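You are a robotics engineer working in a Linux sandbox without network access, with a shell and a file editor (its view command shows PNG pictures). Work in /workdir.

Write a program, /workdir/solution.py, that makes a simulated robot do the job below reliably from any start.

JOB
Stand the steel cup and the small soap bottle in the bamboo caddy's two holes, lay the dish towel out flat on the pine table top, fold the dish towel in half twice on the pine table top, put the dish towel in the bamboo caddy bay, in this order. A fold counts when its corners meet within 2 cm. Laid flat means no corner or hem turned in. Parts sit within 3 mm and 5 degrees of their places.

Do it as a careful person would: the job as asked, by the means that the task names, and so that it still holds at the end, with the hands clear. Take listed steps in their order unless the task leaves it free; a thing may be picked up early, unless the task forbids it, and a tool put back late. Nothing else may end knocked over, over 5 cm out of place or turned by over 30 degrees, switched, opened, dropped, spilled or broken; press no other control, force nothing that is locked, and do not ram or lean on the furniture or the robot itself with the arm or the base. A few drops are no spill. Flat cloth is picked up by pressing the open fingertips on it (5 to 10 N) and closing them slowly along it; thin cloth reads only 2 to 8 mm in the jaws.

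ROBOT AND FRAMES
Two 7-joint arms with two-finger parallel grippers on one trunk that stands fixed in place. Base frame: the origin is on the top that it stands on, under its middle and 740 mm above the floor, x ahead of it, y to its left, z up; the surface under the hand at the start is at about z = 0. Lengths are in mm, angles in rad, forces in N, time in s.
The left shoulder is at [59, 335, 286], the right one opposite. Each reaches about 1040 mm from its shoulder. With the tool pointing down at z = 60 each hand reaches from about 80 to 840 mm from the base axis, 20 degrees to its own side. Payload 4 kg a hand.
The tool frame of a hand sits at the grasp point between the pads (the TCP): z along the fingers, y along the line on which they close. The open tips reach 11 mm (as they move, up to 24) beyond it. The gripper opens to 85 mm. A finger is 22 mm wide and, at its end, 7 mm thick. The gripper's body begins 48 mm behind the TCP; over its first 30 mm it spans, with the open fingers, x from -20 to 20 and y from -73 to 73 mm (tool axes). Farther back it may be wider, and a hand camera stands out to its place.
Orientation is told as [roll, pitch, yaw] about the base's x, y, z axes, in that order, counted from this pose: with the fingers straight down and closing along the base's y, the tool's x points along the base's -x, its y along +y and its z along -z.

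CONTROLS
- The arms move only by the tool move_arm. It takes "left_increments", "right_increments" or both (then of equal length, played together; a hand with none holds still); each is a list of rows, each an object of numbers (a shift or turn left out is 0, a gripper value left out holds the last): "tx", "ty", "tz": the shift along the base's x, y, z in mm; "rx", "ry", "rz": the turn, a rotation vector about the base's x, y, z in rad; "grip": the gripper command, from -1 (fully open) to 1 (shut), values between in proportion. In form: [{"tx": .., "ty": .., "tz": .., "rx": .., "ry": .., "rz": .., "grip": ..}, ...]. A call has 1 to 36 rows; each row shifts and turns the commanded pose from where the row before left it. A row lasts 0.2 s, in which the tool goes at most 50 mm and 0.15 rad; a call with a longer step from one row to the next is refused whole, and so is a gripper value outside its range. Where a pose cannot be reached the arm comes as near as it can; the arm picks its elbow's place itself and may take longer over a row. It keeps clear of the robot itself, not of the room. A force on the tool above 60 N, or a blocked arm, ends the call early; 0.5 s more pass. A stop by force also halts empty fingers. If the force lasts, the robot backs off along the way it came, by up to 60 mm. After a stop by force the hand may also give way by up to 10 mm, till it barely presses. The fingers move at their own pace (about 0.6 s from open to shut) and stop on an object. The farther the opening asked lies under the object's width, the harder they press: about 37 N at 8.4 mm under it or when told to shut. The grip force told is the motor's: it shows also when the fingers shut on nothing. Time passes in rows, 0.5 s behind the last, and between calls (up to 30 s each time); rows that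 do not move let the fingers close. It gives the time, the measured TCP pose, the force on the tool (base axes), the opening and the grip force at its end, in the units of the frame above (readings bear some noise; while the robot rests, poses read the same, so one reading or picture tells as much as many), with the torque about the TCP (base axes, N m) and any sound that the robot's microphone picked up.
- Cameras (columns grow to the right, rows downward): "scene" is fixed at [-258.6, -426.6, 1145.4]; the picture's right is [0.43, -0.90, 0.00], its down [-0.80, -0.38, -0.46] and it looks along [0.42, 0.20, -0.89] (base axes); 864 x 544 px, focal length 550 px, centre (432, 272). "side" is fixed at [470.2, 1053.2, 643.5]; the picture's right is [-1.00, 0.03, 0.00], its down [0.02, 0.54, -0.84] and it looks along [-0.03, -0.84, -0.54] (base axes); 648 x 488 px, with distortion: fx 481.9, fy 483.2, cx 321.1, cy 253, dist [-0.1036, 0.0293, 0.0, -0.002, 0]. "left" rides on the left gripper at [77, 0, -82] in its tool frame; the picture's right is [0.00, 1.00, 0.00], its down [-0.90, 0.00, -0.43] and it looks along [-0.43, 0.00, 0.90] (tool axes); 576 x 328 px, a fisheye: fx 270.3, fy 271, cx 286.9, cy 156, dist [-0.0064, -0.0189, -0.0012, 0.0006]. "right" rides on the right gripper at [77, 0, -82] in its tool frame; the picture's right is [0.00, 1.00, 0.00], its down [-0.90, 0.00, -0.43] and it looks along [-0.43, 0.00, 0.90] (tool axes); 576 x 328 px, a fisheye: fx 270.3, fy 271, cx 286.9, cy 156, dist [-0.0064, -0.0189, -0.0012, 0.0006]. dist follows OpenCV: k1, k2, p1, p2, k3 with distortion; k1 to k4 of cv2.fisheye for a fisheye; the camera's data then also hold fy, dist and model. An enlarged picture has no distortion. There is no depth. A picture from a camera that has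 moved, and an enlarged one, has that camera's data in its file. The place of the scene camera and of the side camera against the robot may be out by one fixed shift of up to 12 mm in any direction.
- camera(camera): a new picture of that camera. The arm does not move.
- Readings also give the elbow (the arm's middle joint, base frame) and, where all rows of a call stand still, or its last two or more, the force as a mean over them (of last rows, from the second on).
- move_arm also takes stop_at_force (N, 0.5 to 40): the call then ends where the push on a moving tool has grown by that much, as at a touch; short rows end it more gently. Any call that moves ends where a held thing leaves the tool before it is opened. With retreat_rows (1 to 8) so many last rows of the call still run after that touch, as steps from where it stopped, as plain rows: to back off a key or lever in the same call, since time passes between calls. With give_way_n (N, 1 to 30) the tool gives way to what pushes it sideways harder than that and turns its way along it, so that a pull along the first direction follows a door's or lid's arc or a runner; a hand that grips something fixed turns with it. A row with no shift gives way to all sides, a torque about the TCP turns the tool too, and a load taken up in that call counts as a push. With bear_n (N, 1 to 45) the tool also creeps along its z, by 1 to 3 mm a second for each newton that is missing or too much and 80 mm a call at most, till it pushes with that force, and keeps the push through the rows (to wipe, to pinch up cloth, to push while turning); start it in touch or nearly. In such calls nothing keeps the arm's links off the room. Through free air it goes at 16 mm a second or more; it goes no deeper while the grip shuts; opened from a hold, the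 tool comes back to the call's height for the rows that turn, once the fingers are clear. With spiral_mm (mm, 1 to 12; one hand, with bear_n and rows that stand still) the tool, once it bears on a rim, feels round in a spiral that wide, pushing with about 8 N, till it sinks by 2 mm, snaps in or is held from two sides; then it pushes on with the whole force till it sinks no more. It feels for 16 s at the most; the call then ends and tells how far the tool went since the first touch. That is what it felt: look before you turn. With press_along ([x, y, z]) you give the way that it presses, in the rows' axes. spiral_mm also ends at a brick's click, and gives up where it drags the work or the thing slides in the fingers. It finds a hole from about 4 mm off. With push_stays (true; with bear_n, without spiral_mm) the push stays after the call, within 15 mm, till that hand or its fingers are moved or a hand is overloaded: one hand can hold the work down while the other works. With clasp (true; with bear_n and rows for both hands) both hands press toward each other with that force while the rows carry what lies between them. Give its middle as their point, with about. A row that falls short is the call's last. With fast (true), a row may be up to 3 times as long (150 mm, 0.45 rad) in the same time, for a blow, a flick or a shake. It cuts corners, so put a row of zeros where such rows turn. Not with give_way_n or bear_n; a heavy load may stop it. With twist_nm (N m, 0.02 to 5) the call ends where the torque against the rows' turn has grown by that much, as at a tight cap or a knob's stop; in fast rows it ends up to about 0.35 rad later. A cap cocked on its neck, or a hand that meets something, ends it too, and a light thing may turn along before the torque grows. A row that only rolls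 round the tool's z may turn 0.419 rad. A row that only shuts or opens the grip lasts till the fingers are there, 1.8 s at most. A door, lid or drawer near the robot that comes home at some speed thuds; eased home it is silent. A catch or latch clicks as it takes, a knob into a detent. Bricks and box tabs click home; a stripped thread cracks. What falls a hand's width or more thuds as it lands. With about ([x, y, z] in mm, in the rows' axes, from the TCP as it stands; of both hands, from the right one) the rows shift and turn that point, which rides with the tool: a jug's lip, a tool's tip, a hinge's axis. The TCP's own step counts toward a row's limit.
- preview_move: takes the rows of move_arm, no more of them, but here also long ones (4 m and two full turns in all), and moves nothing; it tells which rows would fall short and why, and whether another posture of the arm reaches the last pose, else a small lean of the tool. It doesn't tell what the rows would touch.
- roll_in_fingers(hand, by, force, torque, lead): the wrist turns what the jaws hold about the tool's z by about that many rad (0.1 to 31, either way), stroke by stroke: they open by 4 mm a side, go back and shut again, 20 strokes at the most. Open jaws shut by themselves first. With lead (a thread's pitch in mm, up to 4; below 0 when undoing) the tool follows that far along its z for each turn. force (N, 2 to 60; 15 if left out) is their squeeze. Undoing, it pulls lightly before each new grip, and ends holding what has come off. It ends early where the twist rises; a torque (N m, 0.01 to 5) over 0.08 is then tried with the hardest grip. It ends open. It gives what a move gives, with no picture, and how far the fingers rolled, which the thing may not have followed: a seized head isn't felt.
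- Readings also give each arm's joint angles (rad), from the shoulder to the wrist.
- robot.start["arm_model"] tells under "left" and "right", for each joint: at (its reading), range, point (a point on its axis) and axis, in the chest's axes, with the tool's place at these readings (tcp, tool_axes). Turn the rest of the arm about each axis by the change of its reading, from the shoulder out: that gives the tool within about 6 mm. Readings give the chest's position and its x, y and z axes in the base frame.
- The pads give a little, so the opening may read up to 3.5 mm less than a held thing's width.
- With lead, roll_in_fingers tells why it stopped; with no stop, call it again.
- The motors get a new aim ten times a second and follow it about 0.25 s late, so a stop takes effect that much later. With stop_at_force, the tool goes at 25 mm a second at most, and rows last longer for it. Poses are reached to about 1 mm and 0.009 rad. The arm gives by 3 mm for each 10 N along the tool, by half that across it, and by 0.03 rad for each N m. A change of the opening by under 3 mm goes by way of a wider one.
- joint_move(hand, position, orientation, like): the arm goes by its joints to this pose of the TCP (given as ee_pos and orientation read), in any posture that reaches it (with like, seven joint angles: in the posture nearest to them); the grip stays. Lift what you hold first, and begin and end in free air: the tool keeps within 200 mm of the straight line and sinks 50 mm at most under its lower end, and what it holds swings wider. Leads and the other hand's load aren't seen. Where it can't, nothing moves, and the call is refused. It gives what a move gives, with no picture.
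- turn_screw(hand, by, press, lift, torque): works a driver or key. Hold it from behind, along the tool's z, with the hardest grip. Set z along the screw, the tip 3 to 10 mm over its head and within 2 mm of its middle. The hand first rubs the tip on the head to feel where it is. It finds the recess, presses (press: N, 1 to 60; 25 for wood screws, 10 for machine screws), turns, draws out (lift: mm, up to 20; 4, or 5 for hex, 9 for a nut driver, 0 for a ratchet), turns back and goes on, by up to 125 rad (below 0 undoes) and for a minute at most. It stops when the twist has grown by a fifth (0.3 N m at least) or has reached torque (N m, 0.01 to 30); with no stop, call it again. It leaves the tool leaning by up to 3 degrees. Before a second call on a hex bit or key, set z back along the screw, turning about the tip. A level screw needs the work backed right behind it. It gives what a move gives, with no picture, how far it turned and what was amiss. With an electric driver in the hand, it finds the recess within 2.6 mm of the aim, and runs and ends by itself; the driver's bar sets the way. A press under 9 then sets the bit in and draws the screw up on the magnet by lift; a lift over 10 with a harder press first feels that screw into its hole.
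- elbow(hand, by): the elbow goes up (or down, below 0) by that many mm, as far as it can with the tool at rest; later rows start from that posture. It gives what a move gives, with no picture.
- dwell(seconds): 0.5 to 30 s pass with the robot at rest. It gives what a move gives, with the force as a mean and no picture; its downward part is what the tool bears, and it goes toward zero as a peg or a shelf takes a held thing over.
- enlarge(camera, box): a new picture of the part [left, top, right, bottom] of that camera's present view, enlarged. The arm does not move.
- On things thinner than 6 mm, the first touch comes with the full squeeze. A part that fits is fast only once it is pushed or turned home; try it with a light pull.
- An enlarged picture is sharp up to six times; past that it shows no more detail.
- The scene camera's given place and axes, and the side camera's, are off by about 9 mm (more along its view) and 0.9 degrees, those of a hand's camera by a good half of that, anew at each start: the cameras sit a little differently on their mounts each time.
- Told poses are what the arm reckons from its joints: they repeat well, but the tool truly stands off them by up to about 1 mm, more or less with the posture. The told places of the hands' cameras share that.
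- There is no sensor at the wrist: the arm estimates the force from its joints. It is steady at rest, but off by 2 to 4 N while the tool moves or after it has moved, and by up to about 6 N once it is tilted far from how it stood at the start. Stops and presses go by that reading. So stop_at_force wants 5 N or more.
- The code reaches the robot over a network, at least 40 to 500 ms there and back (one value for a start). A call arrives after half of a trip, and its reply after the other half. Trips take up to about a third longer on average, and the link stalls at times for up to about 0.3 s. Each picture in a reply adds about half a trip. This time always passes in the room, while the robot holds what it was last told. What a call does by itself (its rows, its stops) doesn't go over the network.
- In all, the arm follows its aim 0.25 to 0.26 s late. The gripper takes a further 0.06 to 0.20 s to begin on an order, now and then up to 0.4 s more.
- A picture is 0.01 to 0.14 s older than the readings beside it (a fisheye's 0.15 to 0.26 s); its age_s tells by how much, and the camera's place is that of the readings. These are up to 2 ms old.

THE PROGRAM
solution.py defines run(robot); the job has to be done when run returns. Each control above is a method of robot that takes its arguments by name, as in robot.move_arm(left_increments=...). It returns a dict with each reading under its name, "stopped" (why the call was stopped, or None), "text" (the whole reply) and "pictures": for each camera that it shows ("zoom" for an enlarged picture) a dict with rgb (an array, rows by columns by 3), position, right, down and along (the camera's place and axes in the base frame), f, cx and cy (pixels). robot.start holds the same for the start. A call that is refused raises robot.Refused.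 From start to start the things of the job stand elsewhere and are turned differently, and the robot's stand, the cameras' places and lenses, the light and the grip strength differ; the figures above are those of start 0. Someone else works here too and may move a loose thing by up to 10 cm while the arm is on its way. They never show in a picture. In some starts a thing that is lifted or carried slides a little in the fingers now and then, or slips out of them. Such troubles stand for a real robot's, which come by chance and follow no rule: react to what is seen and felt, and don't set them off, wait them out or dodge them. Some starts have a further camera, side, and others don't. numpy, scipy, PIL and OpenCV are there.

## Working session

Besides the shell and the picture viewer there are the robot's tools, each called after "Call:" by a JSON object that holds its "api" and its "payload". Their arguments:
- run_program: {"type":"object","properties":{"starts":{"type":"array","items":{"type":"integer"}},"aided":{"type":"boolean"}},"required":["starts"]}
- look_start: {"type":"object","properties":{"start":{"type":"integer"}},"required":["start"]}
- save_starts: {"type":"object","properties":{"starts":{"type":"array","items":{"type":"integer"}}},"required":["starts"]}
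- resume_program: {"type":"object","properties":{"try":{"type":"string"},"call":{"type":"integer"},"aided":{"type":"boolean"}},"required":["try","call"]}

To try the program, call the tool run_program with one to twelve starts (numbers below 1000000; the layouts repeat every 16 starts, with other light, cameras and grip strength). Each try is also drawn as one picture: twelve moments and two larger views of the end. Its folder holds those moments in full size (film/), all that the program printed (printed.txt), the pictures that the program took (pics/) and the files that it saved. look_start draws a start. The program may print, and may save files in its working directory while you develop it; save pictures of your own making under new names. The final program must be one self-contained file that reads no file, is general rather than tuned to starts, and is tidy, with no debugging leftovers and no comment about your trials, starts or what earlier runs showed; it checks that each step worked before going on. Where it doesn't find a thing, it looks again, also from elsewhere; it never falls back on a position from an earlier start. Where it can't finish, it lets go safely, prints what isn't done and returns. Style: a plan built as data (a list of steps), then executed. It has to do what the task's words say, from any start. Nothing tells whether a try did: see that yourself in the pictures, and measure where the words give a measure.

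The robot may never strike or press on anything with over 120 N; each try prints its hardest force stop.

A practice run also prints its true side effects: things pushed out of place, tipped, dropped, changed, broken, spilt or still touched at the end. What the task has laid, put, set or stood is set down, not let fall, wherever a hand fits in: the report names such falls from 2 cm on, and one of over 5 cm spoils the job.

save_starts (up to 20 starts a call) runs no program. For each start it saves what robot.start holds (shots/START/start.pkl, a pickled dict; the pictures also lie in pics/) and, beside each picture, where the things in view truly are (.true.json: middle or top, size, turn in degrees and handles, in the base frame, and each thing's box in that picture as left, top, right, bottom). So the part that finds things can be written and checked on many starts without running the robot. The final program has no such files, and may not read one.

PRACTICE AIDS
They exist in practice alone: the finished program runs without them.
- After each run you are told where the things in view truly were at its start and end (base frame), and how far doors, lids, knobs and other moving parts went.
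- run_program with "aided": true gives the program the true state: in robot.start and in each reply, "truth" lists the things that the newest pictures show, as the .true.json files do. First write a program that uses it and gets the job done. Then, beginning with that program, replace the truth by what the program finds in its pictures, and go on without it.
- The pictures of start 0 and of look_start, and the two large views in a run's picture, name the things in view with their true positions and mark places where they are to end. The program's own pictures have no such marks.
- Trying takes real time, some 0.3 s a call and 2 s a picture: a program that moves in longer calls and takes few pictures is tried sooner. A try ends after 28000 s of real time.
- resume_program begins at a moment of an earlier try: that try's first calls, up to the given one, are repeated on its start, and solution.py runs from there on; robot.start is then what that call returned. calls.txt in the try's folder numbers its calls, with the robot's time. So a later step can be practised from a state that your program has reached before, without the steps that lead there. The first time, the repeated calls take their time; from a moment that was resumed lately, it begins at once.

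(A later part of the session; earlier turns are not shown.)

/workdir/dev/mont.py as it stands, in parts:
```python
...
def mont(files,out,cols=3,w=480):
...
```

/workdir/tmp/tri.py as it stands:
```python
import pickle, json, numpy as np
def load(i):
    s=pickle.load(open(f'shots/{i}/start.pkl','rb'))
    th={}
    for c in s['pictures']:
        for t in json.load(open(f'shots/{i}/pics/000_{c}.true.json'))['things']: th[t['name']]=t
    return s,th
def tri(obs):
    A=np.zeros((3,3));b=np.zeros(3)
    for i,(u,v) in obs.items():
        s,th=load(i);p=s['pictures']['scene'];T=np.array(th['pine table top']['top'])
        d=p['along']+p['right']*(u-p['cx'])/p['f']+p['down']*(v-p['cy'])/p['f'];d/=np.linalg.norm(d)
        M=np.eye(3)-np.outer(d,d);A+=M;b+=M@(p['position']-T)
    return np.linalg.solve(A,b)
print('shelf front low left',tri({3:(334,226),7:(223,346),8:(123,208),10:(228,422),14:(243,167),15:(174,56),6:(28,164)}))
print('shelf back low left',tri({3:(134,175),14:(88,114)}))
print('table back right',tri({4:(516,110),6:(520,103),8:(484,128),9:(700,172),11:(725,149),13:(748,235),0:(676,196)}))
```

```bash
cd /workdir; ls runs/003_start0 ; cat > tmp/ik.py <<'E'
import pickle, numpy as np, glob, sys
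from scipy.spatial.transform import Rotation as Rot
np.set_printoptions(precision=2,suppress=True,linewidth=200)
R0=np.diag([-1.,1.,-1.])
def ori(roll=0,pitch=0,yaw=0): return Rot.from_euler('xyz',[roll,pitch,yaw]).as_matrix()@R0
def fk(m,q):
    R=np.eye(3);t=np.zeros(3);P=[];A=[]
    for p,a,q0,qi in zip(m['point'],m['axis'],m['at'],q):
        p=R@np.array(p)+t;a=R@np.array(a);a/=np.linalg.norm(a);P.append(p);A.append(a)
        Q=Rot.from_rotvec(a*(qi-q0)).as_matrix();R=Q@R;t=Q@(t-p)+p
    return np.array(P)+[0,0,285.8],np.array(A),R@np.array(m['tcp'])+t+[0,0,285.8],R@np.array(m['tool_axes']).T
def jac(m,q):
    P,A,t,R=fk(m,q);return np.vstack([np.cross(A,t-P).T/1000,A.T]),t,R
def follow(m,q,p1,R1,w=np.ones(7),n=30):
    _,p0,Ra=jac(m,q);dr=Rot.from_matrix(R1@Ra.T).as_rotvec();q=q.copy()
    for k in range(1,n+1):
        p=p0+(p1-p0)*k/n;Rk=Rot.from_rotvec(dr*k/n).as_matrix()@Ra
        for it in range(2):
            J,t,R=jac(m,q);e=np.r_[(p-t)/1000,Rot.from_matrix(Rk@R.T).as_rotvec()]
            q+=w*(J.T@np.linalg.solve((J*w)@J.T+1e-5*np.eye(6),e))
    return q
if __name__=='__main__':
  for s in (2,3,0):
    m,log=pickle.load(open(glob.glob(f'runs/003_start{s}/**/log.pkl',recursive=True)[0],'rb'))
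    for h in('left','right'):
        print(s,h)
        for (t0,a),(t1,b) in zip(log,log[1:]):
            q0=np.array(a[h+'_joint angles']);q1=np.array(b[h+'_joint angles'])
            if np.abs(q1-q0).max()<0.02: continue
            q=follow(m[h],q0,np.array(b[h+'_ee_pos']),ori(*b[h+'_orientation']))
            print(t1,q0,'->',q1,'dls-err',q-q1,np.round(fk(m[h],q)[0][3]-b[h+'_elbow']))
E
python3 tmp/ik.py
```

```text
calls.txt
film
film.png
log.pkl
pics
printed.txt
solution.py
2 left
go [ 0.43  0.55 -0.36  1.42  0.2   1.21  2.33] -> [-0.21  0.39 -0.34  1.67  0.1   1.29  2.99] dls-err [ 0.02 -0.    0.02  0.   -0.01 -0.    0.01] [-0. -3.  1.]
go [-0.21  0.39 -0.34  1.67  0.1   1.29  2.99] -> [ 0.16  0.31 -0.41  2.1   0.18  0.76  2.46] dls-err [ 0.  0.  0.  0. -0. -0.  0.] [ 0. -0.  0.]
go [ 0.16  0.31 -0.41  2.1   0.18  0.76  2.46] -> [ 0.15  0.33 -0.42  2.12  0.21  0.73  2.51] dls-err [ 0. -0.  0.  0. -0. -0.  0.] [-1. -1.  0.]
go [ 0.15  0.33 -0.42  2.12  0.21  0.73  2.51] -> [ 0.16  0.65 -0.92  2.35  1.    0.61  2.84] dls-err [ 0.19 -0.12  0.3   0.01 -0.25 -0.16  0.27] [-49. -35.  27.]
go [ 0.16  0.65 -0.92  2.35  1.    0.61  2.84] -> [-0.07  0.64 -0.65  1.88  0.52  0.8   2.29] dls-err [ 0.   -0.    0.01 -0.   -0.01 -0.    0.01] [-0. -2.  0.]
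go [-0.07  0.64 -0.65  1.88  0.52  0.8   2.29] -> [ 0.11 -0.62 -0.69  2.25  0.35  0.77  2.13] dls-err [-0.02 -0.01 -0.    0.   -0.03 -0.01  0.03] [-6. -5. -3.]
go [ 0.11 -0.62 -0.69  2.25  0.35  0.77  2.13] -> [-0.08  0.72 -0.67  1.72  0.56  0.89  2.32] dls-err [ 0.01 -0.    0.02 -0.   -0.01 -0.01  0.01] [-1. -3.  1.]
elbow [-0.08  0.72 -0.67  1.72  0.56  0.89  2.32] -> [-0.31  0.98 -1.19  1.71  0.99  1.18  1.97] dls-err [ 0.23 -0.26  0.53  0.01 -0.44 -0.29  0.35] [-53. -86.  79.]
go [-0.31  0.98 -1.19  1.71  0.99  1.18  1.97] -> [-0.29  0.73 -1.29  2.29  0.98  0.9   1.49] dls-err [-0.    0.01 -0.01  0.    0.01  0.01 -0.01] [ 2.  1. -2.]
go [-0.29  0.73 -1.29  2.29  0.98  0.9   1.49] -> [-0.31  0.98 -1.19  1.71  0.98  1.18  1.99] dls-err [-0.    0.   -0.01 -0.    0.    0.01 -0.  ] [ 1.  0. -1.]
2 right
go [ 1.37 -0.26  0.76  1.9   0.18  1.44  2.49] -> [ 1.46 -0.66  1.31  2.16  0.67  1.25  2.69] dls-err [-0.08  0.16  0.09  0.   -0.13 -0.12  0.2 ] [-8. 59. 36.]
go [ 1.46 -0.66  1.31  2.16  0.67  1.25  2.69] -> [ 1.24 -0.98  1.25  2.12  0.92  1.51  2.84] dls-err [-0.05  0.13  0.09  0.   -0.06 -0.13  0.11] [-4. 36. 42.]
go [ 1.24 -0.98  1.25  2.12  0.92  1.51  2.84] -> [ 1.22 -0.93  1.29  2.15  0.89  1.43  2.84] dls-err [ 0.02 -0.05 -0.04 -0.    0.02  0.05 -0.04] [  2. -14. -17.]
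go [ 1.22 -0.93  1.29  2.15  0.89  1.43  2.84] -> [ 1.54 -0.81  1.39  2.36  0.89  1.16  2.46] dls-err [ 0.  0.  0. -0. -0. -0.  0.] [0. 0. 1.]
go [ 1.54 -0.81  1.39  2.36  0.89  1.16  2.46] -> [ 2.93 -0.74  1.97  2.13  0.92  0.91  1.63] dls-err [ 0. -0. -0. -0.  0.  0. -0.] [ 0. -0. -0.]
go [ 2.93 -0.74  1.97  2.13  0.92  0.91  1.63] -> [ 2.5  -0.15  0.82  2.1   1.01  1.42  1.14] dls-err [ 0.02 -0.    0.01  0.    0.    0.   -0.  ] [ 2. -0. -0.]
go [ 2.5  -0.15  0.82  2.1   1.01  1.42  1.14] -> [ 0.77  0.7   0.39  1.6  -0.32  0.9   2.88] dls-err [ 0.1   0.03  0.17  0.   -0.14  0.04  0.11] [-13.  27.  -9.]
3 left
go [-0.18  0.57 -0.78  1.52  0.42  1.22  2.48] -> [-0.65  0.36 -0.87  1.85  0.24  1.26  2.84] dls-err [ 0.   -0.    0.    0.   -0.   -0.    0.01] [ 0. -1.  1.]
go [-0.65  0.36 -0.87  1.85  0.24  1.26  2.84] -> [-0.5   0.33 -0.84  2.19  0.35  0.76  2.57] dls-err [ 0. -0.  0. -0. -0. -0.  0.] [-0. -0.  0.]
go [-0.5   0.33 -0.84  2.19  0.35  0.76  2.57] -> [-0.41  0.62 -0.81  2.31  0.9   0.57  2.83] dls-err [ 0.03 -0.02  0.05  0.   -0.04 -0.03  0.04] [ -3. -10.   5.]
go [-0.41  0.62 -0.81  2.31  0.9   0.57  2.83] -> [-0.37  1.02 -1.5   2.53  1.28  1.09  2.64] dls-err [ 0.18 -0.44  0.54  0.01 -0.17 -0.57  0.33] [-107.  -88.  131.]
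go [-0.37  1.02 -1.5   2.53  1.28  1.09  2.64] -> [-0.62  0.93 -1.28  1.96  1.02  1.12  2.04] dls-err [ 0. -0.  0.  0. -0. -0.  0.] [-0. -1. -0.]
go [-0.62  0.93 -1.28  1.96  1.02  1.12  2.04] -> [-1.01  0.55 -1.71  2.27  1.01  0.93  1.86] dls-err [ 0.01  0.01 -0.   -0.    0.    0.01 -0.01] [ 2.  2. -2.]
go [-1.01  0.55 -1.71  2.27  1.01  0.93  1.86] -> [-0.57  0.98 -1.24  1.79  1.01  1.16  2.14] dls-err [-0.    0.   -0.   -0.    0.    0.01 -0.  ] [ 0.  1. -2.]
elbow [-0.57  0.98 -1.24  1.79  1.01  1.16  2.14] -> [-0.61  1.18 -1.49  1.79  1.2   1.41  2.01] dls-err [ 0.04 -0.2   0.25  0.   -0.19 -0.24  0.13] [-24. -35.  73.]
go [-0.61  1.18 -1.49  1.79  1.2   1.41  2.01] -> [-0.71  1.01 -1.64  2.4   1.13  1.21  1.51] dls-err [-0. -0.  0.  0. -0. -0.  0.] [-0. -0.  2.]
go [-0.71  1.01 -1.64  2.4   1.13  1.21  1.51] -> [-0.6   1.18 -1.48  1.77  1.19  1.41  2.02] dls-err [-0.    0.01 -0.01  0.    0.01  0.01 -0.  ] [ 1.  1. -3.]
3 right
go [-0.62  0.18  0.19  1.93 -0.04  1.03 -2.32] -> [-0.2  -0.02 -0.13  2.19 -0.    0.97 -3.08] dls-err [-0.02  0.   -0.02 -0.   -0.    0.    0.  ] [ 1. -0.  1.]
go [-0.2  -0.02 -0.13  2.19 -0.    0.97 -3.08] -> [-0.44 -0.01  0.16  2.26  0.    0.89 -2.54] dls-err [-0.  0. -0.  0. -0. -0.  0.] [ 0.  0. -0.]
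go [-0.44 -0.01  0.16  2.26  0.    0.89 -2.54] -> [ 0.    0.06  0.08  2.41 -0.01  0.67 -3.06] dls-err [-0.17  0.01 -0.18 -0.01  0.02 -0.   -0.02] [-0. -5. -0.]
go [ 0.    0.06  0.08  2.41 -0.01  0.67 -3.06] -> [ 1.57  0.87  1.25  1.92 -0.94  1.11 -3.06] dls-err [-0.82 -0.32 -1.34 -0.03  1.01 -0.39 -0.96] [ 152. -181.   92.]
go [ 1.57  0.87  1.25  1.92 -0.94  1.11 -3.06] -> [ 1.71  1.55  2.36  1.97 -1.3   1.99 -2.79] dls-err [ 0.29 -0.75 -0.76  0.01  0.51 -0.98 -0.49] [ -74. -138.  284.]
go [ 1.71  1.55  2.36  1.97 -1.3   1.99 -2.79] -> [ 1.27  1.37  1.7   1.37 -1.4   1.74 -3.02] dls-err [-0.04  0.17  0.27 -0.   -0.22  0.23  0.01] [ 20.   0. -70.]
0 left
go [-0.09  0.38 -0.75  1.62  0.27  1.25  2.44] -> [-0.47  0.35 -0.72  1.76  0.21  1.25  2.83] dls-err [ 0.   -0.    0.01  0.   -0.   -0.    0.  ] [-0. -1.  1.]
go [-0.47  0.35 -0.72  1.76  0.21  1.25  2.83] -> [-0.47  0.34 -0.72  1.81  0.2   1.2   2.82] dls-err [-0.  0.  0. -0. -0.  0.  0.] [ 0. -0. -0.]
go [-0.47  0.34 -0.72  1.81  0.2   1.2   2.82] -> [-0.56  0.53 -0.96  2.12  0.56  0.85  2.87] dls-err [ 0.12 -0.08  0.19  0.   -0.14 -0.06  0.15] [-12. -34.  15.]
go [-0.56  0.53 -0.96  2.12  0.56  0.85  2.87] -> [-0.38  0.74 -1.23  2.5   1.17  0.76  2.81] dls-err [ 0.11 -0.16  0.24  0.   -0.12 -0.2   0.18] [-40. -43.  39.]
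go [-0.38  0.74 -1.23  2.5   1.17  0.76  2.81] -> [-0.49  0.72 -0.95  1.95  0.76  0.89  2.27] dls-err [ 0.  0. -0. -0. -0.  0.  0.] [ 1.  0. -0.]
go [-0.49  0.72 -0.95  1.95  0.76  0.89  2.27] -> [-0.57  0.56 -1.02  2.08  0.76  0.79  2.23] dls-err [ 0. -0.  0.  0. -0. -0.  0.] [-0.  0.  1.]
go [-0.57  0.56 -1.02  2.08  0.76  0.79  2.23] -> [-0.54  0.61 -1.    2.02  0.76  0.83  2.25] dls-err [-0. -0.  0.  0.  0. -0. -0.] [ 0. -1. -0.]
elbow [-0.54  0.61 -1.    2.02  0.76  0.83  2.25] -> [-0.68  0.88 -1.38  2.02  1.06  1.12  1.96] dls-err [ 0.14 -0.27  0.38  0.   -0.3  -0.3   0.29] [-44. -80.  75.]
go [-0.68  0.88 -1.38  2.02  1.06  1.12  1.96] -> [-0.73  0.79 -1.45  2.4   1.04  0.95  1.69] dls-err [-0. -0.  0.  0. -0. -0.  0.] [-1.  0.  1.]
go [-0.73  0.79 -1.45  2.4   1.04  0.95  1.69] -> [-0.58  1.02 -1.29  1.78  1.05  1.22  2.11] dls-err [-0.  0. -0.  0.  0.  0. -0.] [ 0.  1. -0.]
0 right
go [ 2.46 -0.71  1.37  1.66  0.69  1.64  2.03] -> [ 2.02 -0.73  1.19  2.08  0.69  1.42  2.09] dls-err [ 0.05 -0.08 -0.05  0.    0.05  0.07 -0.09] [ 25. -15. -23.]
go [ 2.02 -0.73  1.19  2.08  0.69  1.42  2.09] -> [ 1.93 -0.7   1.19  2.11  0.67  1.39  2.17] dls-err [ 0.03 -0.05 -0.03 -0.    0.03  0.04 -0.06] [ 15. -10. -13.]
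go [ 1.93 -0.7   1.19  2.11  0.67  1.39  2.17] -> [ 1.89 -0.69  1.26  2.31  0.74  1.2   2.14] dls-err [ 0.02 -0.04 -0.02 -0.    0.02  0.04 -0.05] [ 10. -11. -12.]
go [ 1.89 -0.69  1.26  2.31  0.74  1.2   2.14] -> [ 1.88 -0.72  1.33  2.42  0.83  1.1   2.08] dls-err [-0.  0. -0. -0. -0. -0. -0.] [-0.  0.  1.]
go [ 1.88 -0.72  1.33  2.42  0.83  1.1   2.08] -> [ 3.06 -1.18  1.55  1.99  1.2   1.42  1.25] dls-err [ 0.07  0.37  0.43 -0.   -0.3  -0.44  0.28] [-87.  30. 129.]
go [ 3.06 -1.18  1.55  1.99  1.2   1.42  1.25] -> [ 3.06 -1.12  1.59  2.    1.19  1.36  1.26] dls-err [ 0.   -0.04 -0.04 -0.    0.02  0.05 -0.02] [  7.  -0. -16.]
go [ 3.06 -1.12  1.59  2.    1.19  1.36  1.26] -> [ 3.06 -1.12  1.61  1.96  1.18  1.36  1.29] dls-err [-0.   -0.01 -0.01  0.    0.01  0.01 -0.01] [ 3. -1. -4.]
```

```bash
cd /workdir; ls runs/003_start2/pics | grep png | tr '\n' ' '; cat > tmp/v.py <<'E'
import sys,json,cv2,numpy as np,glob
sys.path.insert(0,'dev');from mont import mont
ims=[]
for s in (2,3,8):
    f=sorted(glob.glob(f'runs/003_start{s}/pics/*zoom.png'))
    im=cv2.imread(f[0]);c=json.load(open(f[0][:-3]+'json'))
    t=[x for x in json.load(open(f'shots/{s}/pics/000_left.true.json'))['things'] if x['name']=='dish towel'][0]
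    for k,p in enumerate(t['own_corners']):
        d=np.array(p)-c['position'];z=d@c['along'];u=int(c['cx']+c['f']*(d@c['right'])/z);v=int(c['cy']+c['f']*(d@c['down'])/z)
        cv2.circle(im,(u,v),4,(255,0,255),1);cv2.putText(im,str(k),(u+5,v),0,0.5,(255,0,0),1)
    ims.append(im)
f=sorted(glob.glob(f'runs/003_start3/pics/*zoom.png'));r=sorted(glob.glob(f'runs/003_start3/pics/*right.png'))
mont(ims+[f[2],f[3],r[2]],'tmp/a.png',3,520)
E
python3 tmp/v.py
```

```text
000_left.png 000_right.png 000_scene.png 000_side.png 002_zoom.png 003_right.png 004_zoom.png 007_right.png 009_zoom.png 012_zoom.png 013_zoom.png 017_scene.png 
```

View /workdir/tmp/a.png

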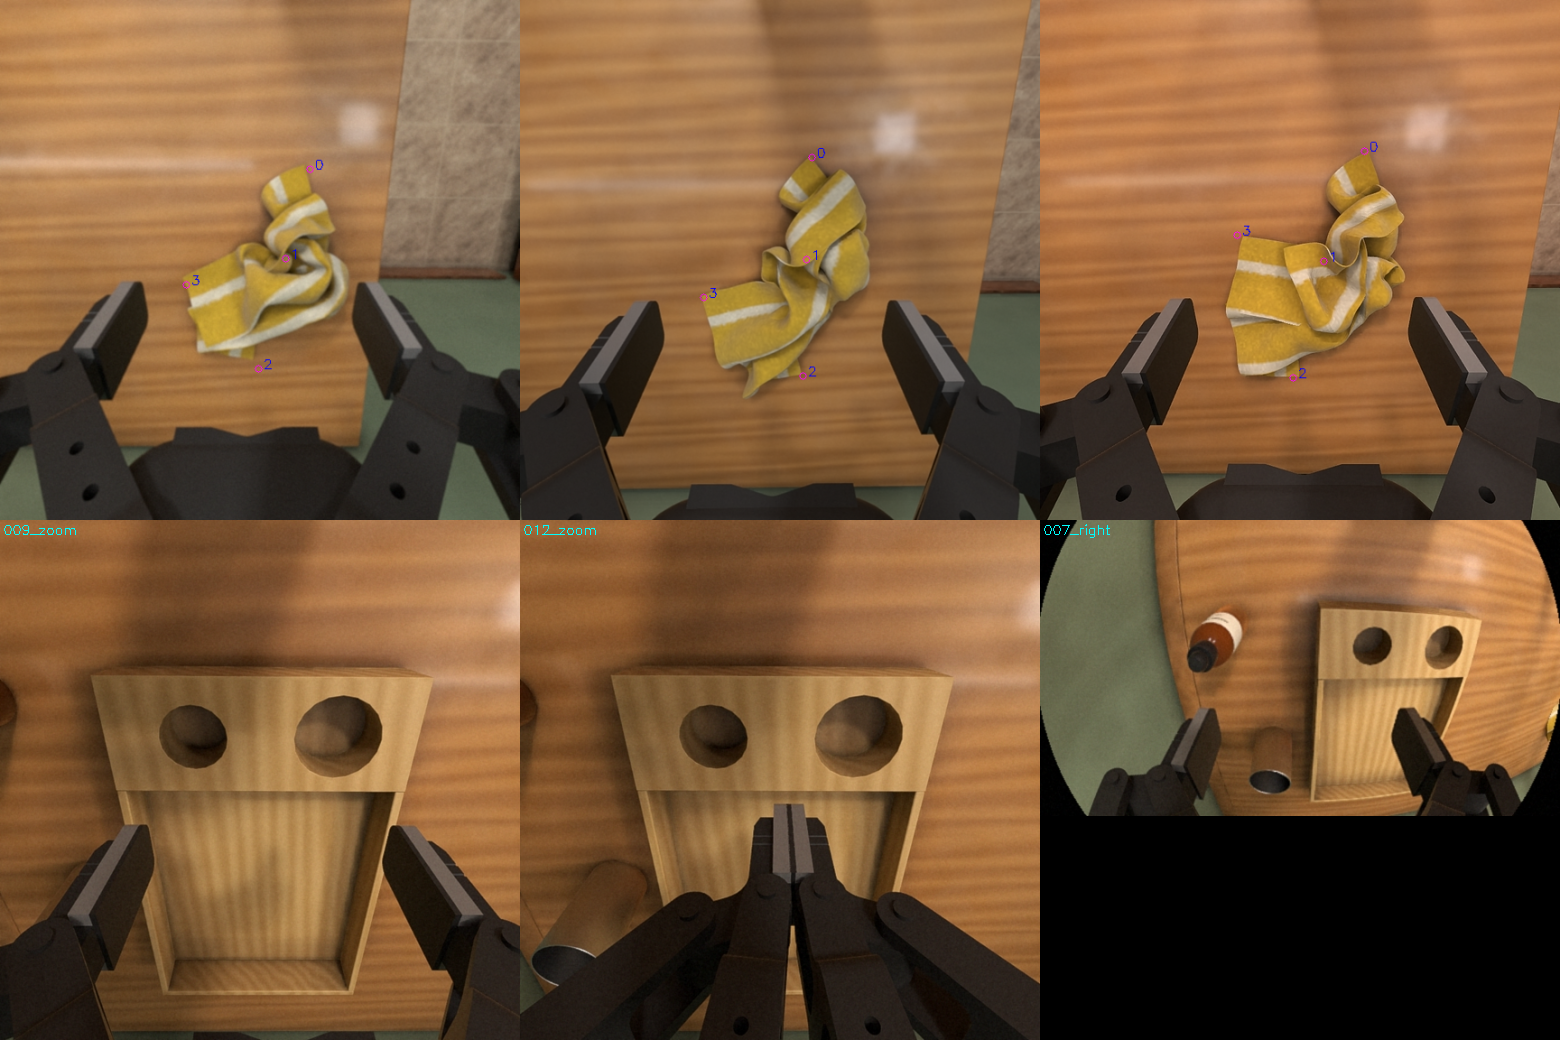

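```bash
cd /workdir; cat >> tmp/tri.py <<'E'
def trib(obs):
    A=np.zeros((3,3));b=np.zeros(3)
    for i,(u,v) in obs.items():
        s,th=load(i);p=s['pictures']['scene']
        d=p['along']+p['right']*(u-p['cx'])/p['f']+p['down']*(v-p['cy'])/p['f'];d/=np.linalg.norm(d)
        M=np.eye(3)-np.outer(d,d);A+=M;b+=M@(p['position'])
    return np.linalg.solve(A,b)
print('mast base',trib({3:(601,318),7:(573,338),14:(590,318),2:(300,264),0:(298,320),10:(622,369)}))
print('bend',trib({3:(721,111),7:(741,113),14:(700,86),0:(35,225),10:(826,184)}))
print('head',trib({3:(714,41),7:(728,38),14:(683,23),2:(50,291),0:(25,110),10:(824,111)}))
def plane(i,u,v,z=0):
    s,th=load(i);p=s['pictures']['scene'];T=np.array(th['pine table top']['top'])
    d=p['along']+p['right']*(u-p['cx'])/p['f']+p['down']*(v-p['cy'])/p['f'];return p['position']+d*(z-p['position'][2])/d[2]-T
print('start0 near right corner',plane(0,563,497),'frame',plane(0,582,448),plane(0,603,430),plane(0,588,428))
print('start11', plane(11,1535-864,1030-544),plane(11,1553-864,960-544),plane(11,1541-864,985-544))
E
python3 tmp/tri.py
```

```text
shelf front low left [ -8.88459403 649.56033056 709.74567517]
shelf back low left [350.44238499 677.606489   728.50883145]
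table back right [ 386.44148317 -609.43871306    6.86131185]
mast base [ -2.39228562   1.20447206 129.70086184]
bend [-165.18409722    8.18929669  730.09569491]
head [-112.87314066   -6.1875933   831.67176512]
start0 near right corner [-404.11146332 -585.79936183    0.        ] frame [-300.66668532 -589.94360162    0.        ] [-248.26496385 -617.38101099    0.        ] [-257.59477495 -588.49208182    0.        ]
start11 [-387.83524841 -566.31748247    0.        ] [-254.13863836 -584.14925204    0.        ] [-306.41495287 -568.12105763    0.        ]
```

```bash
cd /workdir; cat > dev/p0_head.py <<'E'
"""Stow the cup and the soap bottle in the caddy, then spread, fold and stow the dish towel.

Lengths are in mm and angles in rad, in the robot's base frame.
"""
from dataclasses import dataclass, field
from itertools import combinations, product

import cv2
import numpy as np
from scipy import ndimage
from scipy.optimize import least_squares, minimize
from scipy.spatial.transform import Rotation

HANDS = ("left", "right")
UP = np.array([0.0, 0.0, 1.0])


class Trouble(Exception):
    """A step did not work out."""


# ---------------------------------------------------------------- geometry

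def unit(v):
    v = np.asarray(v, float)
    return v / np.maximum(np.linalg.norm(v, axis=-1, keepdims=True), 1e-9)


def dist(a, b):
    return float(np.linalg.norm(np.subtract(a, b)))


def at(xy, z):
    return np.array([xy[0], xy[1], z], float)


def bearing(v):
    return float(np.arctan2(v[1], v[0]))


def toward(angle):
    return np.array([np.cos(angle), np.sin(angle)])


def across(v):
    return np.array([-v[1], v[0]], float)


def wrap(angle):
    return (angle + np.pi) % (2 * np.pi) - np.pi


def turn(rotvec):
    return Rotation.from_rotvec(rotvec).as_matrix()


def turn_between(a, b):
    return Rotation.from_matrix(b @ np.swapaxes(a, -1, -2)).as_rotvec()


def grip_frame(heading, lean=0.0):
    """Fingers down, the camera's side at `heading`, the fingertips swung to that side by `lean`."""
    return turn(UP * heading) @ np.diag([1.0, -1.0, -1.0]) @ turn([0.0, lean, 0.0])


def tipped(frame, direction, angle):
    """The frame with its fingertips swung by `angle` toward a level direction."""
    return turn(at(across(unit(direction)), 0) * -angle) @ frame


@dataclass
class Pose:
    p: np.ndarray
    R: np.ndarray
    gap: float = None

    def shifted(self, by, gap=None):
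        return Pose(self.p + np.asarray(by, float), self.R, gap)

    def at_height(self, z, gap=None):
        return Pose(at(self.p, z), self.R, gap)


def steps_between(a, b, stride, swing):
    spin = np.linalg.norm(turn_between(a.R, b.R))
    return max(1, int(np.ceil(dist(a.p, b.p) / stride)), int(np.ceil(spin / swing)))


def blend(a, b, count):
    spin = turn_between(a.R, b.R)
    return [Pose(a.p + (b.p - a.p) * k / count, turn(spin * k / count) @ a.R, b.gap)
            for k in range(1, count + 1)]


def densify(path, stride=45.0, swing=0.2):
    dense = [path[0]]
    for a, b in zip(path, path[1:]):
        dense += blend(a, b, steps_between(a, b, stride, swing))
    return dense


E
cat > dev/p1_motion.py <<'E'
# ---------------------------------------------------------------- the arms and the room

FULL_GAP = 85.0
JOINT_MARGIN = 0.27
HAND_BALLS = np.array([
    [0, 0, -68, 36], [0, 0, -110, 42], [0, 0, -160, 48], [0, 0, -215, 48], [0, 0, -265, 48],
    [77, 0, -86, 22], [45, 0, -115, 22], [55, 25, -165, 26], [55, -25, -165, 26]], float)
MAST_BALLS = np.array([[-0.27 * max(z - 130, 0), 0, z, 45] for z in range(40, 760, 70)]
                      + [[-113, 0, 830, 75]], float)


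class Chain:
    """The kinematics of one arm, for many postures at once."""

    def __init__(self, model, chest):
        self.zero = np.array(model["at"])
        self.low, self.high = np.array(model["range"]).T
        self.points = np.array(model["point"]) + chest
        self.axes = unit(model["axis"])
        self.skew = np.cross(np.eye(3), self.axes[:, None, :])
        self.tcp = np.array(model["tcp"]) + chest
        self.tool = Rotation.from_matrix(np.array(model["tool_axes"]).T).as_matrix()

    def forward(self, q):
        change = (q - self.zero)[..., None, None]
        local = np.eye(3) + np.sin(change) * self.skew + (1 - np.cos(change)) * (self.skew @ self.skew)
        R, shift = np.tile(np.eye(3), (len(q), 1, 1)), np.zeros((len(q), 3))
        points, axes = np.empty((2, len(q), 7, 3))
        for j, point in enumerate(self.points):
            points[:, j], axes[:, j] = R @ point + shift, R @ self.axes[j]
            R = R @ local[:, j]
            shift = points[:, j] - R @ point
        return points, axes, R @ self.tcp + shift, R @ self.tool

    def solve(self, q, pose, rounds):
        """Least-norm steps toward a pose, as the arm takes them; gives postures and misses in mm."""
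        for k in range(rounds + 1):
            points, axes, tcp, R = self.forward(q)
            error = np.hstack([(pose.p - tcp) / 1000, turn_between(R, pose.R)])
            if k == rounds:
                break
            J = np.concatenate([np.cross(axes, tcp[:, None] - points) / 1000, axes], axis=2)
            gram = np.swapaxes(J, 1, 2) @ J + 2e-4 * np.eye(6)
            step = (J @ np.linalg.solve(gram, error[..., None]))[..., 0]
            q = q + step / np.maximum(1, np.abs(step).max(axis=1, keepdims=True) / 0.5)
        return q, np.linalg.norm(error * [1000, 1000, 1000, 200, 200, 200], axis=1)

    def postures(self, pose):
        """Elbow-up postures that reach a pose."""
        facing = bearing(pose.p - 310 * pose.R[:, 2] - self.points[0]) * self.axes[0, 2]
        side = -self.axes[0, 2] * self.axes[2, 2] * np.sign(self.axes[0, 2] * self.axes[2, 2])
        seeds = [[facing + 0.6 * side * swivel + extra, lift, swivel * side, 1.8, 0, 1.0, 0]
                 for swivel in np.linspace(-1.4, 1.4, 9) for lift, extra in ((0.6, 0), (0.2, 0), (0.5, swivel))]
        q = np.array(seeds)
        _, _, _, R = self.forward(q)
        q[:, 6] += np.arctan2(R[:, :, 1] @ pose.R[:, 0], R[:, :, 0] @ pose.R[:, 0])
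        q, miss = self.solve(q, pose, 16)
        q = wrap(q)
        return q[(miss < 1) & (self.slack(q) > -JOINT_MARGIN + 0.02)]

    def slack(self, q):
        """How far the joints stay from where the arm begins to dodge their ends."""
        room = np.minimum(q - self.low, self.high - q) - JOINT_MARGIN
        room[:, 3] += JOINT_MARGIN - 0.03
        return room.min(axis=1)

    def balls(self, q, gap):
        """Balls that cover the arm: middles (postures, balls, 3) and radii; the last four are the fingers."""
        points, _, tcp, R = self.forward(q)
        shoulder, elbow, wrist = points[:, 1], points[:, 3], points[:, 5]
        links = [shoulder + (elbow - shoulder) * k for k in (0.4, 0.6, 0.8, 1.0)]
        links += [elbow + (wrist - elbow) * k for k in (0.25, 0.5, 0.75, 1.0)]
        fingers = [[0, side * (gap / 2 + out), z, r] for out, z, r in ((14, -40, 17), (4, 6, 11)) for side in (-1, 1)]
        hand = np.vstack([HAND_BALLS, fingers])
        middles = np.concatenate([np.stack(links, 1), tcp[:, None] + hand[:, :3] @ np.swapaxes(R, 1, 2)], axis=1)
        return middles, np.r_[52, 52, 56, 62, 52, 48, 48, 56, hand[:, 3]]


@dataclass
class Room:
    """The two walls at the table, the wall cabinet over it, and what stands on it."""
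    back: float
    right: float
    things: dict = field(default_factory=dict)

    CABINET_DEPTH, CABINET_HEIGHT = 415.0, 700.0
    DOOR_FROM_CORNER, DOOR_FRAME = 630.0, 30.0

    def clearance(self, middles, radii, ignore=()):
        x, y, z = np.moveaxis(middles, -1, 0)
        under, before = self.CABINET_HEIGHT - z, self.back - self.CABINET_DEPTH - x
        beside, behind = y - self.right - self.DOOR_FRAME, x - self.back + self.DOOR_FROM_CORNER
        gaps = [self.back - x, y - self.right, outside(under, before), outside(beside, behind)]
        for name, (middle, axis, half, rounding, top) in self.things.items():
            if name not in ignore:
                off = middles[..., :2] - middle
                level = outside(np.abs(off @ axis) - half[0], np.abs(off @ across(axis)) - half[1]) - rounding
                gaps.append(outside(level, z - top))
        free = np.min(gaps, axis=0) - radii
        free[:, :-4] = np.minimum(free[:, :-4], z[:, :-4] - radii[:-4])
        return free.min(axis=1)

    def put(self, name, middle, top, half=(0, 0), axis=(1, 0), rounding=0.0):
        self.things[name] = (np.array(middle[:2], float), np.array(axis, float), half, rounding, top)


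def outside(a, b):
    """The signed distance from a corner whose faces lie at the signed distances a and b."""
    return np.hypot(np.maximum(a, 0), np.maximum(b, 0)) + np.minimum(np.maximum(a, b), 0)


def ball_gap(middles, radii, others, other_radii):
    apart = np.linalg.norm(middles[..., :, None, :] - others[..., None, :, :], axis=-1)
    return (apart - radii[:, None] - other_radii).min(axis=(-1, -2))


class Body:
    """Moves the two arms and keeps them clear of the room."""

    def __init__(self, robot):
        self.robot, self.state, self.room = robot, robot.start, None
        chest = np.array(robot.start["chest position"])
        self.chains = {hand: Chain(robot.start["arm_model"][hand], chest) for hand in HANDS}
        self.random = np.random.default_rng(0)

    def pose(self, hand):
        R = Rotation.from_euler("xyz", self.state[hand + "_orientation"]).as_matrix() @ np.diag([-1.0, 1, -1])
        return Pose(np.array(self.state[hand + "_ee_pos"], float), R)

    def joints(self, hand):
        return np.array([self.state[hand + "_joint angles"]], float)

    def gap(self, hand):
        return self.state[hand + "_finger_gap"]

    def force(self, hand):
        return np.array(self.state[hand + "_wrist_force"], float)

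    def call(self, control, **arguments):
        try:
            self.state = getattr(self.robot, control)(**arguments)
        except self.robot.Refused as refusal:
            raise Trouble(f"{control} was refused: {refusal}") from refusal
        return self.state["stopped"]

    def clearance(self, hand, q, gap=FULL_GAP, ignore=(), alone=False):
        middles, radii = self.chains[hand].balls(q, gap)
        free = np.minimum(self.room.clearance(middles, radii, ignore),
                          ball_gap(middles, radii, MAST_BALLS[:, :3], MAST_BALLS[:, 3]) - 10)
        if not alone:
            other = other_hand(hand)
            others = self.chains[other].balls(self.joints(other), self.gap(other))
            free = np.minimum(free, ball_gap(middles, radii, *others) - 10)
        return free

    def rate(self, hand, q, path, **room):
        """The merit of each posture for following a path; below zero it will not do."""
        chain, trail, miss = self.chains[hand], [], 0
        for pose in densify(path):
            q, off = chain.solve(q, pose, 2)
            trail.append(q)
            miss = np.maximum(miss, off)
        shape, trail = (len(trail), len(q)), np.concatenate(trail)
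        free = self.clearance(hand, trail, **room).reshape(shape).min(axis=0)
        slack = chain.slack(trail).reshape(shape).min(axis=0)
        return np.minimum.reduce([free, 8 + 100 * slack + 20 * (slack > 0), 150 - 50 * miss, np.full(len(q), 40.0)])

    def best_posture(self, hand, path, **room):
        q = self.chains[hand].postures(path[0])
        if not len(q):
            return -1000.0, None
        merit = self.rate(hand, q, path, **room)
        best = np.argmax(merit - 3 * np.abs(q[:, 2]) - 2 * np.abs(q[:, 4]) - np.abs(q[:, 6]))
        return float(merit[best]), q[best]

    def choose(self, hand, paths, enough=25.0, **room):
        """The first of the paths that leaves enough room, or else the roomiest; with its merit."""
        best = (-np.inf, None)
        for path in paths:
            merit = self.best_posture(hand, path, **room)[0]
            if merit > best[0]:
                best = (merit, path)
            if merit >= enough:
                break
        return best

    def reach(self, hand, path, **room):
        """Go through free air to the start of a path, in a posture that suits all of it."""
        merit, goal = self.best_posture(hand, path, **room)
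        if merit < 0:
            raise Trouble(f"the {hand} hand has no room at {np.round(path[0].p)}")
        now, start = self.joints(hand), path[0]
        if start.gap is not None and abs(start.gap - self.gap(hand)) > 4 and start.gap < self.gap(hand):
            start = Pose(start.p, start.R, start.gap)
        here = self.pose(hand)
        if np.linalg.norm(turn_between(here.R, start.R)) < 0.9:
            arrival = now
            for pose in densify([here, start]):
                arrival = self.chains[hand].solve(arrival, pose, 2)[0]
            fair = min(merit, 25.0, self.clearance(hand, now)[0]) - 3
            if (self.rate(hand, now, [here, start])[0] >= max(fair, 0)
                    and self.rate(hand, arrival, path, **room)[0] >= max(min(merit, 25.0) - 3, 0)):
                self.move({hand: [start]})
                return
        for q in self.route(hand, now[0], goal):
            _, _, tcp, R = self.chains[hand].forward(q[None])
            angles = Rotation.from_matrix(R[0] @ np.diag([-1.0, 1, -1])).as_euler("xyz")
            if self.call("joint_move", hand=hand, position=tcp[0].tolist(), orientation=angles.tolist(), like=q.tolist()):
                raise Trouble(f"the {hand} arm was stopped: {self.state['stopped']}")
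        self.move({hand: [start]})

    def route(self, hand, start, goal):
        """Postures to pass on a clear way between two postures, the goal included."""
        chain = self.chains[hand]
        ends = self.clearance(hand, np.array([start, goal]))
        share = np.linspace(0, 1, 13)[1:, None]
        for spread, count in ((0.0, 1), (0.3, 60), (0.6, 200), (1.0, 400)):
            vias = (start + goal) / 2 + spread * self.random.normal(size=(count, 7))
            vias = np.clip(vias, chain.low + 0.05, chain.high - 0.05)[:, None]
            trail = np.concatenate([start + (vias - start) * share, vias + (goal - vias) * share], axis=1)
            free = self.clearance(hand, trail.reshape(-1, 7)).reshape(count, -1)
            tips = chain.forward(trail.reshape(-1, 7))[2][:, 2].reshape(count, -1)
            lowest = min(self.pose(hand).p[2], tips[0, -1], 90.0) - 5
            ramp = np.minimum(ends[0] - 3 + np.arange(24), ends[1] - 3 + np.arange(24)[::-1])
            good = (free >= np.minimum(ramp, 25.0)).all(axis=1) & (tips >= lowest).all(axis=1)
            if good.any():
                length = np.abs(vias[:, 0] - start).sum(axis=1) + np.abs(vias[:, 0] - goal).sum(axis=1)
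                via = vias[np.argmin(np.where(good, length, np.inf)), 0]
                corners = [start, via, goal] if spread else [start, goal]
                return [q for a, b in zip(corners, corners[1:]) for q in self.hops(chain, a, b)]
        raise Trouble(f"the {hand} arm finds no clear way")

    @staticmethod
    def hops(chain, a, b):
        """Cuts a straight way of the joints into hops over which the tool strays little."""
        for count in range(1, 9):
            tcp = chain.forward(np.linspace(a, b, 2 * count + 1))[2]
            if np.linalg.norm(tcp[1::2] - (tcp[:-1:2] + tcp[2::2]) / 2, axis=1).max() < 45:
                break
        return np.linspace(a, b, count + 1)[1:]

    def move(self, paths, stride=45.0, swing=0.14, rest=0, **options):
        """Lead one hand or both through poses; tells why the move was stopped, if it was."""
        last = {hand: self.pose(hand) for hand in paths}
        rows = {hand: [] for hand in paths}
        for goals in zip(*paths.values()):
            count = max(steps_between(last[hand], goal, stride, swing) for hand, goal in zip(paths, goals))
            for hand, goal in zip(paths, goals):
                step = np.r_[goal.p - last[hand].p, turn_between(last[hand].R, goal.R)] / count
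                row = dict(zip(("tx", "ty", "tz", "rx", "ry", "rz"), step.tolist()))
                if goal.gap is not None:
                    row["grip"] = grip_for(goal.gap)
                rows[hand] += [row] * count
                last[hand] = goal
        stopped = self.play({hand: r + [{"tx": 0.0}] * rest for hand, r in rows.items()}, **options)
        if not options:
            if stopped:
                raise Trouble(stopped)
            for hand, goal in last.items():
                if dist(self.pose(hand).p, goal.p) > 12:
                    raise Trouble(f"the {hand} hand fell short of {np.round(goal.p)}")
        return stopped

    def play(self, rows, **options):
        for first in range(0, len(next(iter(rows.values()))), 36):
            chunk = {hand + "_increments": r[first:first + 36] for hand, r in rows.items()}
            stopped = self.call("move_arm", **chunk, **options)
            if stopped:
                return stopped
        return None

    def set_gap(self, hands, gap):
        self.play({hand: [{"grip": grip_for(gap)}] for hand in hands})


def grip_for(gap):
    return float(np.clip(1 - 2 * gap / FULL_GAP, -1, 1))


def other_hand(hand):
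    return HANDS[1 - HANDS.index(hand)]


E
cat > tmp/t1.py <<'E'
import pickle,json,time,sys
exec(open('dev/p0_head.py').read()+open('dev/p1_motion.py').read())
np.set_printoptions(precision=2,suppress=True,linewidth=200)
class R: pass
for i in range(20):
    r=R();r.start=pickle.load(open(f'shots/{i}/start.pkl','rb'))
    th={}
    for c in r.start['pictures']:
        for t in json.load(open(f'shots/{i}/pics/000_{c}.true.json'))['things']: th[t['name']]=t
    T=th['pine table top']['top'];b=Body(r);b.room=Room(T[0]+390,T[1]-610)
    out=[]
    for h,p in(('left',[400,T[1]+400,250]),('right',[300,T[1]-350,250])):
        t0=time.time()
        pose=Pose(np.array(p,float),grip_frame(0,0.44))
        n=len(b.chains[h].postures(pose))
        m,q=b.best_posture(h,[pose]);t1=time.time()
        try: rt=len(b.route(h,b.joints(h)[0],q))
        except Trouble as e: rt=str(e)
        out+=[h,round(b.clearance(h,b.joints(h))[0]),n,round(m),q,rt,round(t1-t0,2),round(time.time()-t1,2)]
    print(i,*out)
E
python3 tmp/t1.py
```

```text
0 left 21 27 40 [-0.22 -0.12 -0.    2.27 -0.18  0.56  0.35] 1 0.01 0.0 right 9 26 34 [-0.36 -0.4   0.02  2.44 -0.24  0.7   0.54] 4 0.01 0.28
1 left 22 27 40 [ 0.24 -0.11 -0.01  2.27  0.2   0.57 -0.4 ] 1 0.01 0.0 right -11 26 40 [-0.95 -0.2  -0.01  2.34 -0.5   0.8   1.26] 1 0.01 0.0
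2 left 21 27 40 [ 0.24 -0.11 -0.01  2.27  0.2   0.57 -0.39] 1 0.01 0.0 right 2 25 40 [-0.95 -0.2  -0.01  2.34 -0.5   0.8   1.26] 1 0.01 0.0
3 left 11 27 40 [-0.22 -0.12 -0.    2.27 -0.17  0.56  0.35] 1 0.01 0.0 right -11 26 34 [-0.37 -0.4   0.02  2.44 -0.24  0.7   0.54] 1 0.01 0.0
4 left 45 27 40 [-0.63 -0.01 -0.02  2.18 -0.42  0.65  0.91] 2 0.01 0.04 right -2 26 35 [-0.01 -0.4  -0.27  2.43  0.01  0.67 -0.27] 1 0.01 0.0
5 left 17 27 40 [ 0.24 -0.11 -0.01  2.27  0.2   0.57 -0.4 ] 1 0.01 0.0 right 41 26 40 [-0.95 -0.2  -0.01  2.34 -0.5   0.8   1.25] 1 0.01 0.0
6 left 33 27 40 [-0.22 -0.12 -0.    2.27 -0.17  0.56  0.35] 2 0.01 0.0 right -2 26 34 [-0.36 -0.4   0.02  2.44 -0.24  0.7   0.54] 1 0.01 0.0
7 left 46 27 40 [-0.22 -0.12 -0.    2.27 -0.18  0.56  0.35] 4 0.01 0.2 right -10 26 34 [-0.36 -0.4   0.02  2.44 -0.24  0.7   0.54] 1 0.01 0.0
8 left 16 27 40 [-0.22 -0.12 -0.    2.27 -0.18  0.56  0.35] 1 0.01 0.0 right -3 26 34 [-0.36 -0.4   0.02  2.44 -0.24  0.7   0.54] 1 0.01 0.0
9 left 10 27 40 [ 0.47 -0.07  0.01  2.23  0.34  0.61 -0.71] 2 0.01 0.04 right 25 26 40 [-1.03 -0.09  0.04  2.25 -0.53  0.83  1.4 ] 1 0.01 0.0
10 left 23 27 40 [-0.22 -0.12 -0.    2.27 -0.18  0.56  0.35] 1 0.01 0.0 right 16 26 34 [-0.36 -0.4   0.02  2.44 -0.24  0.7   0.54] 1 0.01 0.0
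11 left 8 27 40 [ 0.45 -0.06 -0.01  2.23  0.34  0.61 -0.7 ] 2 0.01 0.04 right 32 27 40 [-1.03 -0.09  0.04  2.25 -0.53  0.83  1.4 ] 1 0.01 0.0
12 left 43 27 40 [-0.62 -0.02 -0.    2.18 -0.42  0.65  0.91] 2 0.01 0.04 right 12 26 35 [-0.05 -0.41 -0.29  2.43 -0.02  0.67 -0.23] 1 0.01 0.0
13 left 14 27 40 [ 0.47 -0.07  0.01  2.23  0.34  0.61 -0.71] 2 0.01 0.04 right 0 26 40 [-1.03 -0.09  0.04  2.25 -0.52  0.83  1.4 ] 1 0.01 0.0
14 left 28 27 40 [-0.45 -0.08 -0.02  2.24 -0.33  0.6   0.67] 1 0.01 0.0 right 22 25 33 [ 0.02 -0.43 -0.01  2.45  0.01  0.67 -0.03] 1 0.01 0.0
15 left 13 27 40 [-0.22 -0.12  0.    2.27 -0.17  0.56  0.35] 3 0.01 0.04 right 21 26 34 [-0.36 -0.4   0.02  2.44 -0.24  0.7   0.54] 1 0.01 0.0
16 left 17 27 40 [-0.22 -0.12 -0.    2.27 -0.18  0.56  0.35] 1 0.01 0.0 right -11 26 34 [-0.36 -0.4   0.02  2.44 -0.24  0.7   0.54] 1 0.01 0.0
17 left 24 27 40 [ 0.24 -0.11 -0.01  2.27  0.2   0.57 -0.4 ] 1 0.01 0.0 right 42 27 40 [-0.95 -0.2  -0.01  2.34 -0.5   0.8   1.26] 2 0.01 0.04
18 left 24 27 40 [ 0.24 -0.11 -0.01  2.27  0.2   0.56 -0.4 ] 1 0.01 0.0 right -20 27 40 [-0.95 -0.2  -0.01  2.34 -0.5   0.8   1.26] 2 0.01 0.0
19 left 33 27 40 [-0.22 -0.12  0.    2.27 -0.17  0.56  0.35] 2 0.01 0.04 right -11 26 34 [-0.36 -0.4   0.02  2.44 -0.24  0.7   0.54] 1 0.01 0.0
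```

```bash
cd /workdir; cat > dev/devlib.py <<'E'
import pickle, time
SQ=[124,0,452,328]
class Dev:
    """wraps robot: keeps truth and logs"""
    def __init__(s,robot):
        s.r=robot; s.start=robot.start; s.Refused=robot.Refused; s.th={}; s.shots=[]; s.tag=''; s.t=0; s.last=robot.start
        s.note(robot.start)
    def note(s,res):
        for t in res.get('truth') or []: s.th[t['name']]=t
    def __getattr__(s,name):
        f=getattr(s.r,name)
        def g(**kw):
            res=f(**kw); s.note(res)
            if 'time_s' in res: s.t=res['time_s']; s.last=res
            if name in('camera','enlarge'):
                for k,p in res['pictures'].items():
                    q=dict(p); q['rgb']=cv2.imencode('.png',np.ascontiguousarray(p['rgb']))[1]
                    s.shots.append(dict(tag=s.tag,cam=kw['camera'],kind=name,pic=q,truth=res.get('truth'),t=s.t,
                        state={a:b for a,b in s.last.items() if a not in('pictures','text','truth','arm_model')}))
            return res
        return g
    def save(s):
        pickle.dump(s.shots,open('shots.pkl','wb'))
def say(b,tag,hands=HANDS):
    r=b.state
    print(tag,'t',r['time_s'],(r['stopped'] or '')[:60],*[f"| {h[0]} {r[h+'_ee_pos']} F{r[h+'_wrist_force']} g{r[h+'_finger_gap']} q{np.round(r[h+'_joint angles'],1).tolist()}" for h in hands],flush=True)
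E
cat > dev/e3.py <<'E'
def run(robot):
    d=Dev(robot); b=Body(d); T=np.array(d.th['pine table top']['top']); b.room=Room(T[0]+390,T[1]-610)
    C=np.array(d.th['bamboo caddy']['centre']); W=np.array(d.th['dish towel']['centre'])
    def look(h,xy,z,heading,tag,raw=True,sq=True):
        R=grip_frame(heading,0.44); p=at(xy,z)-R@[77,0,-82]
        pose=Pose(p,R,85); m,q=b.best_posture(h,[pose]); t=d.t
        try: b.reach(h,[pose])
        except Trouble as e: print('TROUBLE',e); return
        print(tag,'merit',round(m),'dt',round(d.t-t,1),'qerr',np.round(np.abs(b.joints(h)[0]-q).max(),2),'perr',round(dist(b.pose(h).p,p),1))
        d.tag=tag
        if raw: d.camera(camera=h)
        if sq: d.enlarge(camera=h,box=SQ)
    try:
        look('left',W[:2],370,0,'towel')
        look('right',(430,b.room.right+240),370,0,'survey1')
        look('right',(280,b.room.right+240),370,0,'survey2')
        look('right',C[:2]-[125,0],220,0.3,'holes',raw=False)
        look('right',C[:2]-[100,0],250,1.4,'holes2',raw=False)
        look('left',W[:2]+[0,-80],330,-0.8,'towel2',raw=False)
    finally: d.save()
E
cat dev/p0_head.py dev/p1_motion.py dev/devlib.py dev/e3.py > solution.py
```

```text
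(no output)
```

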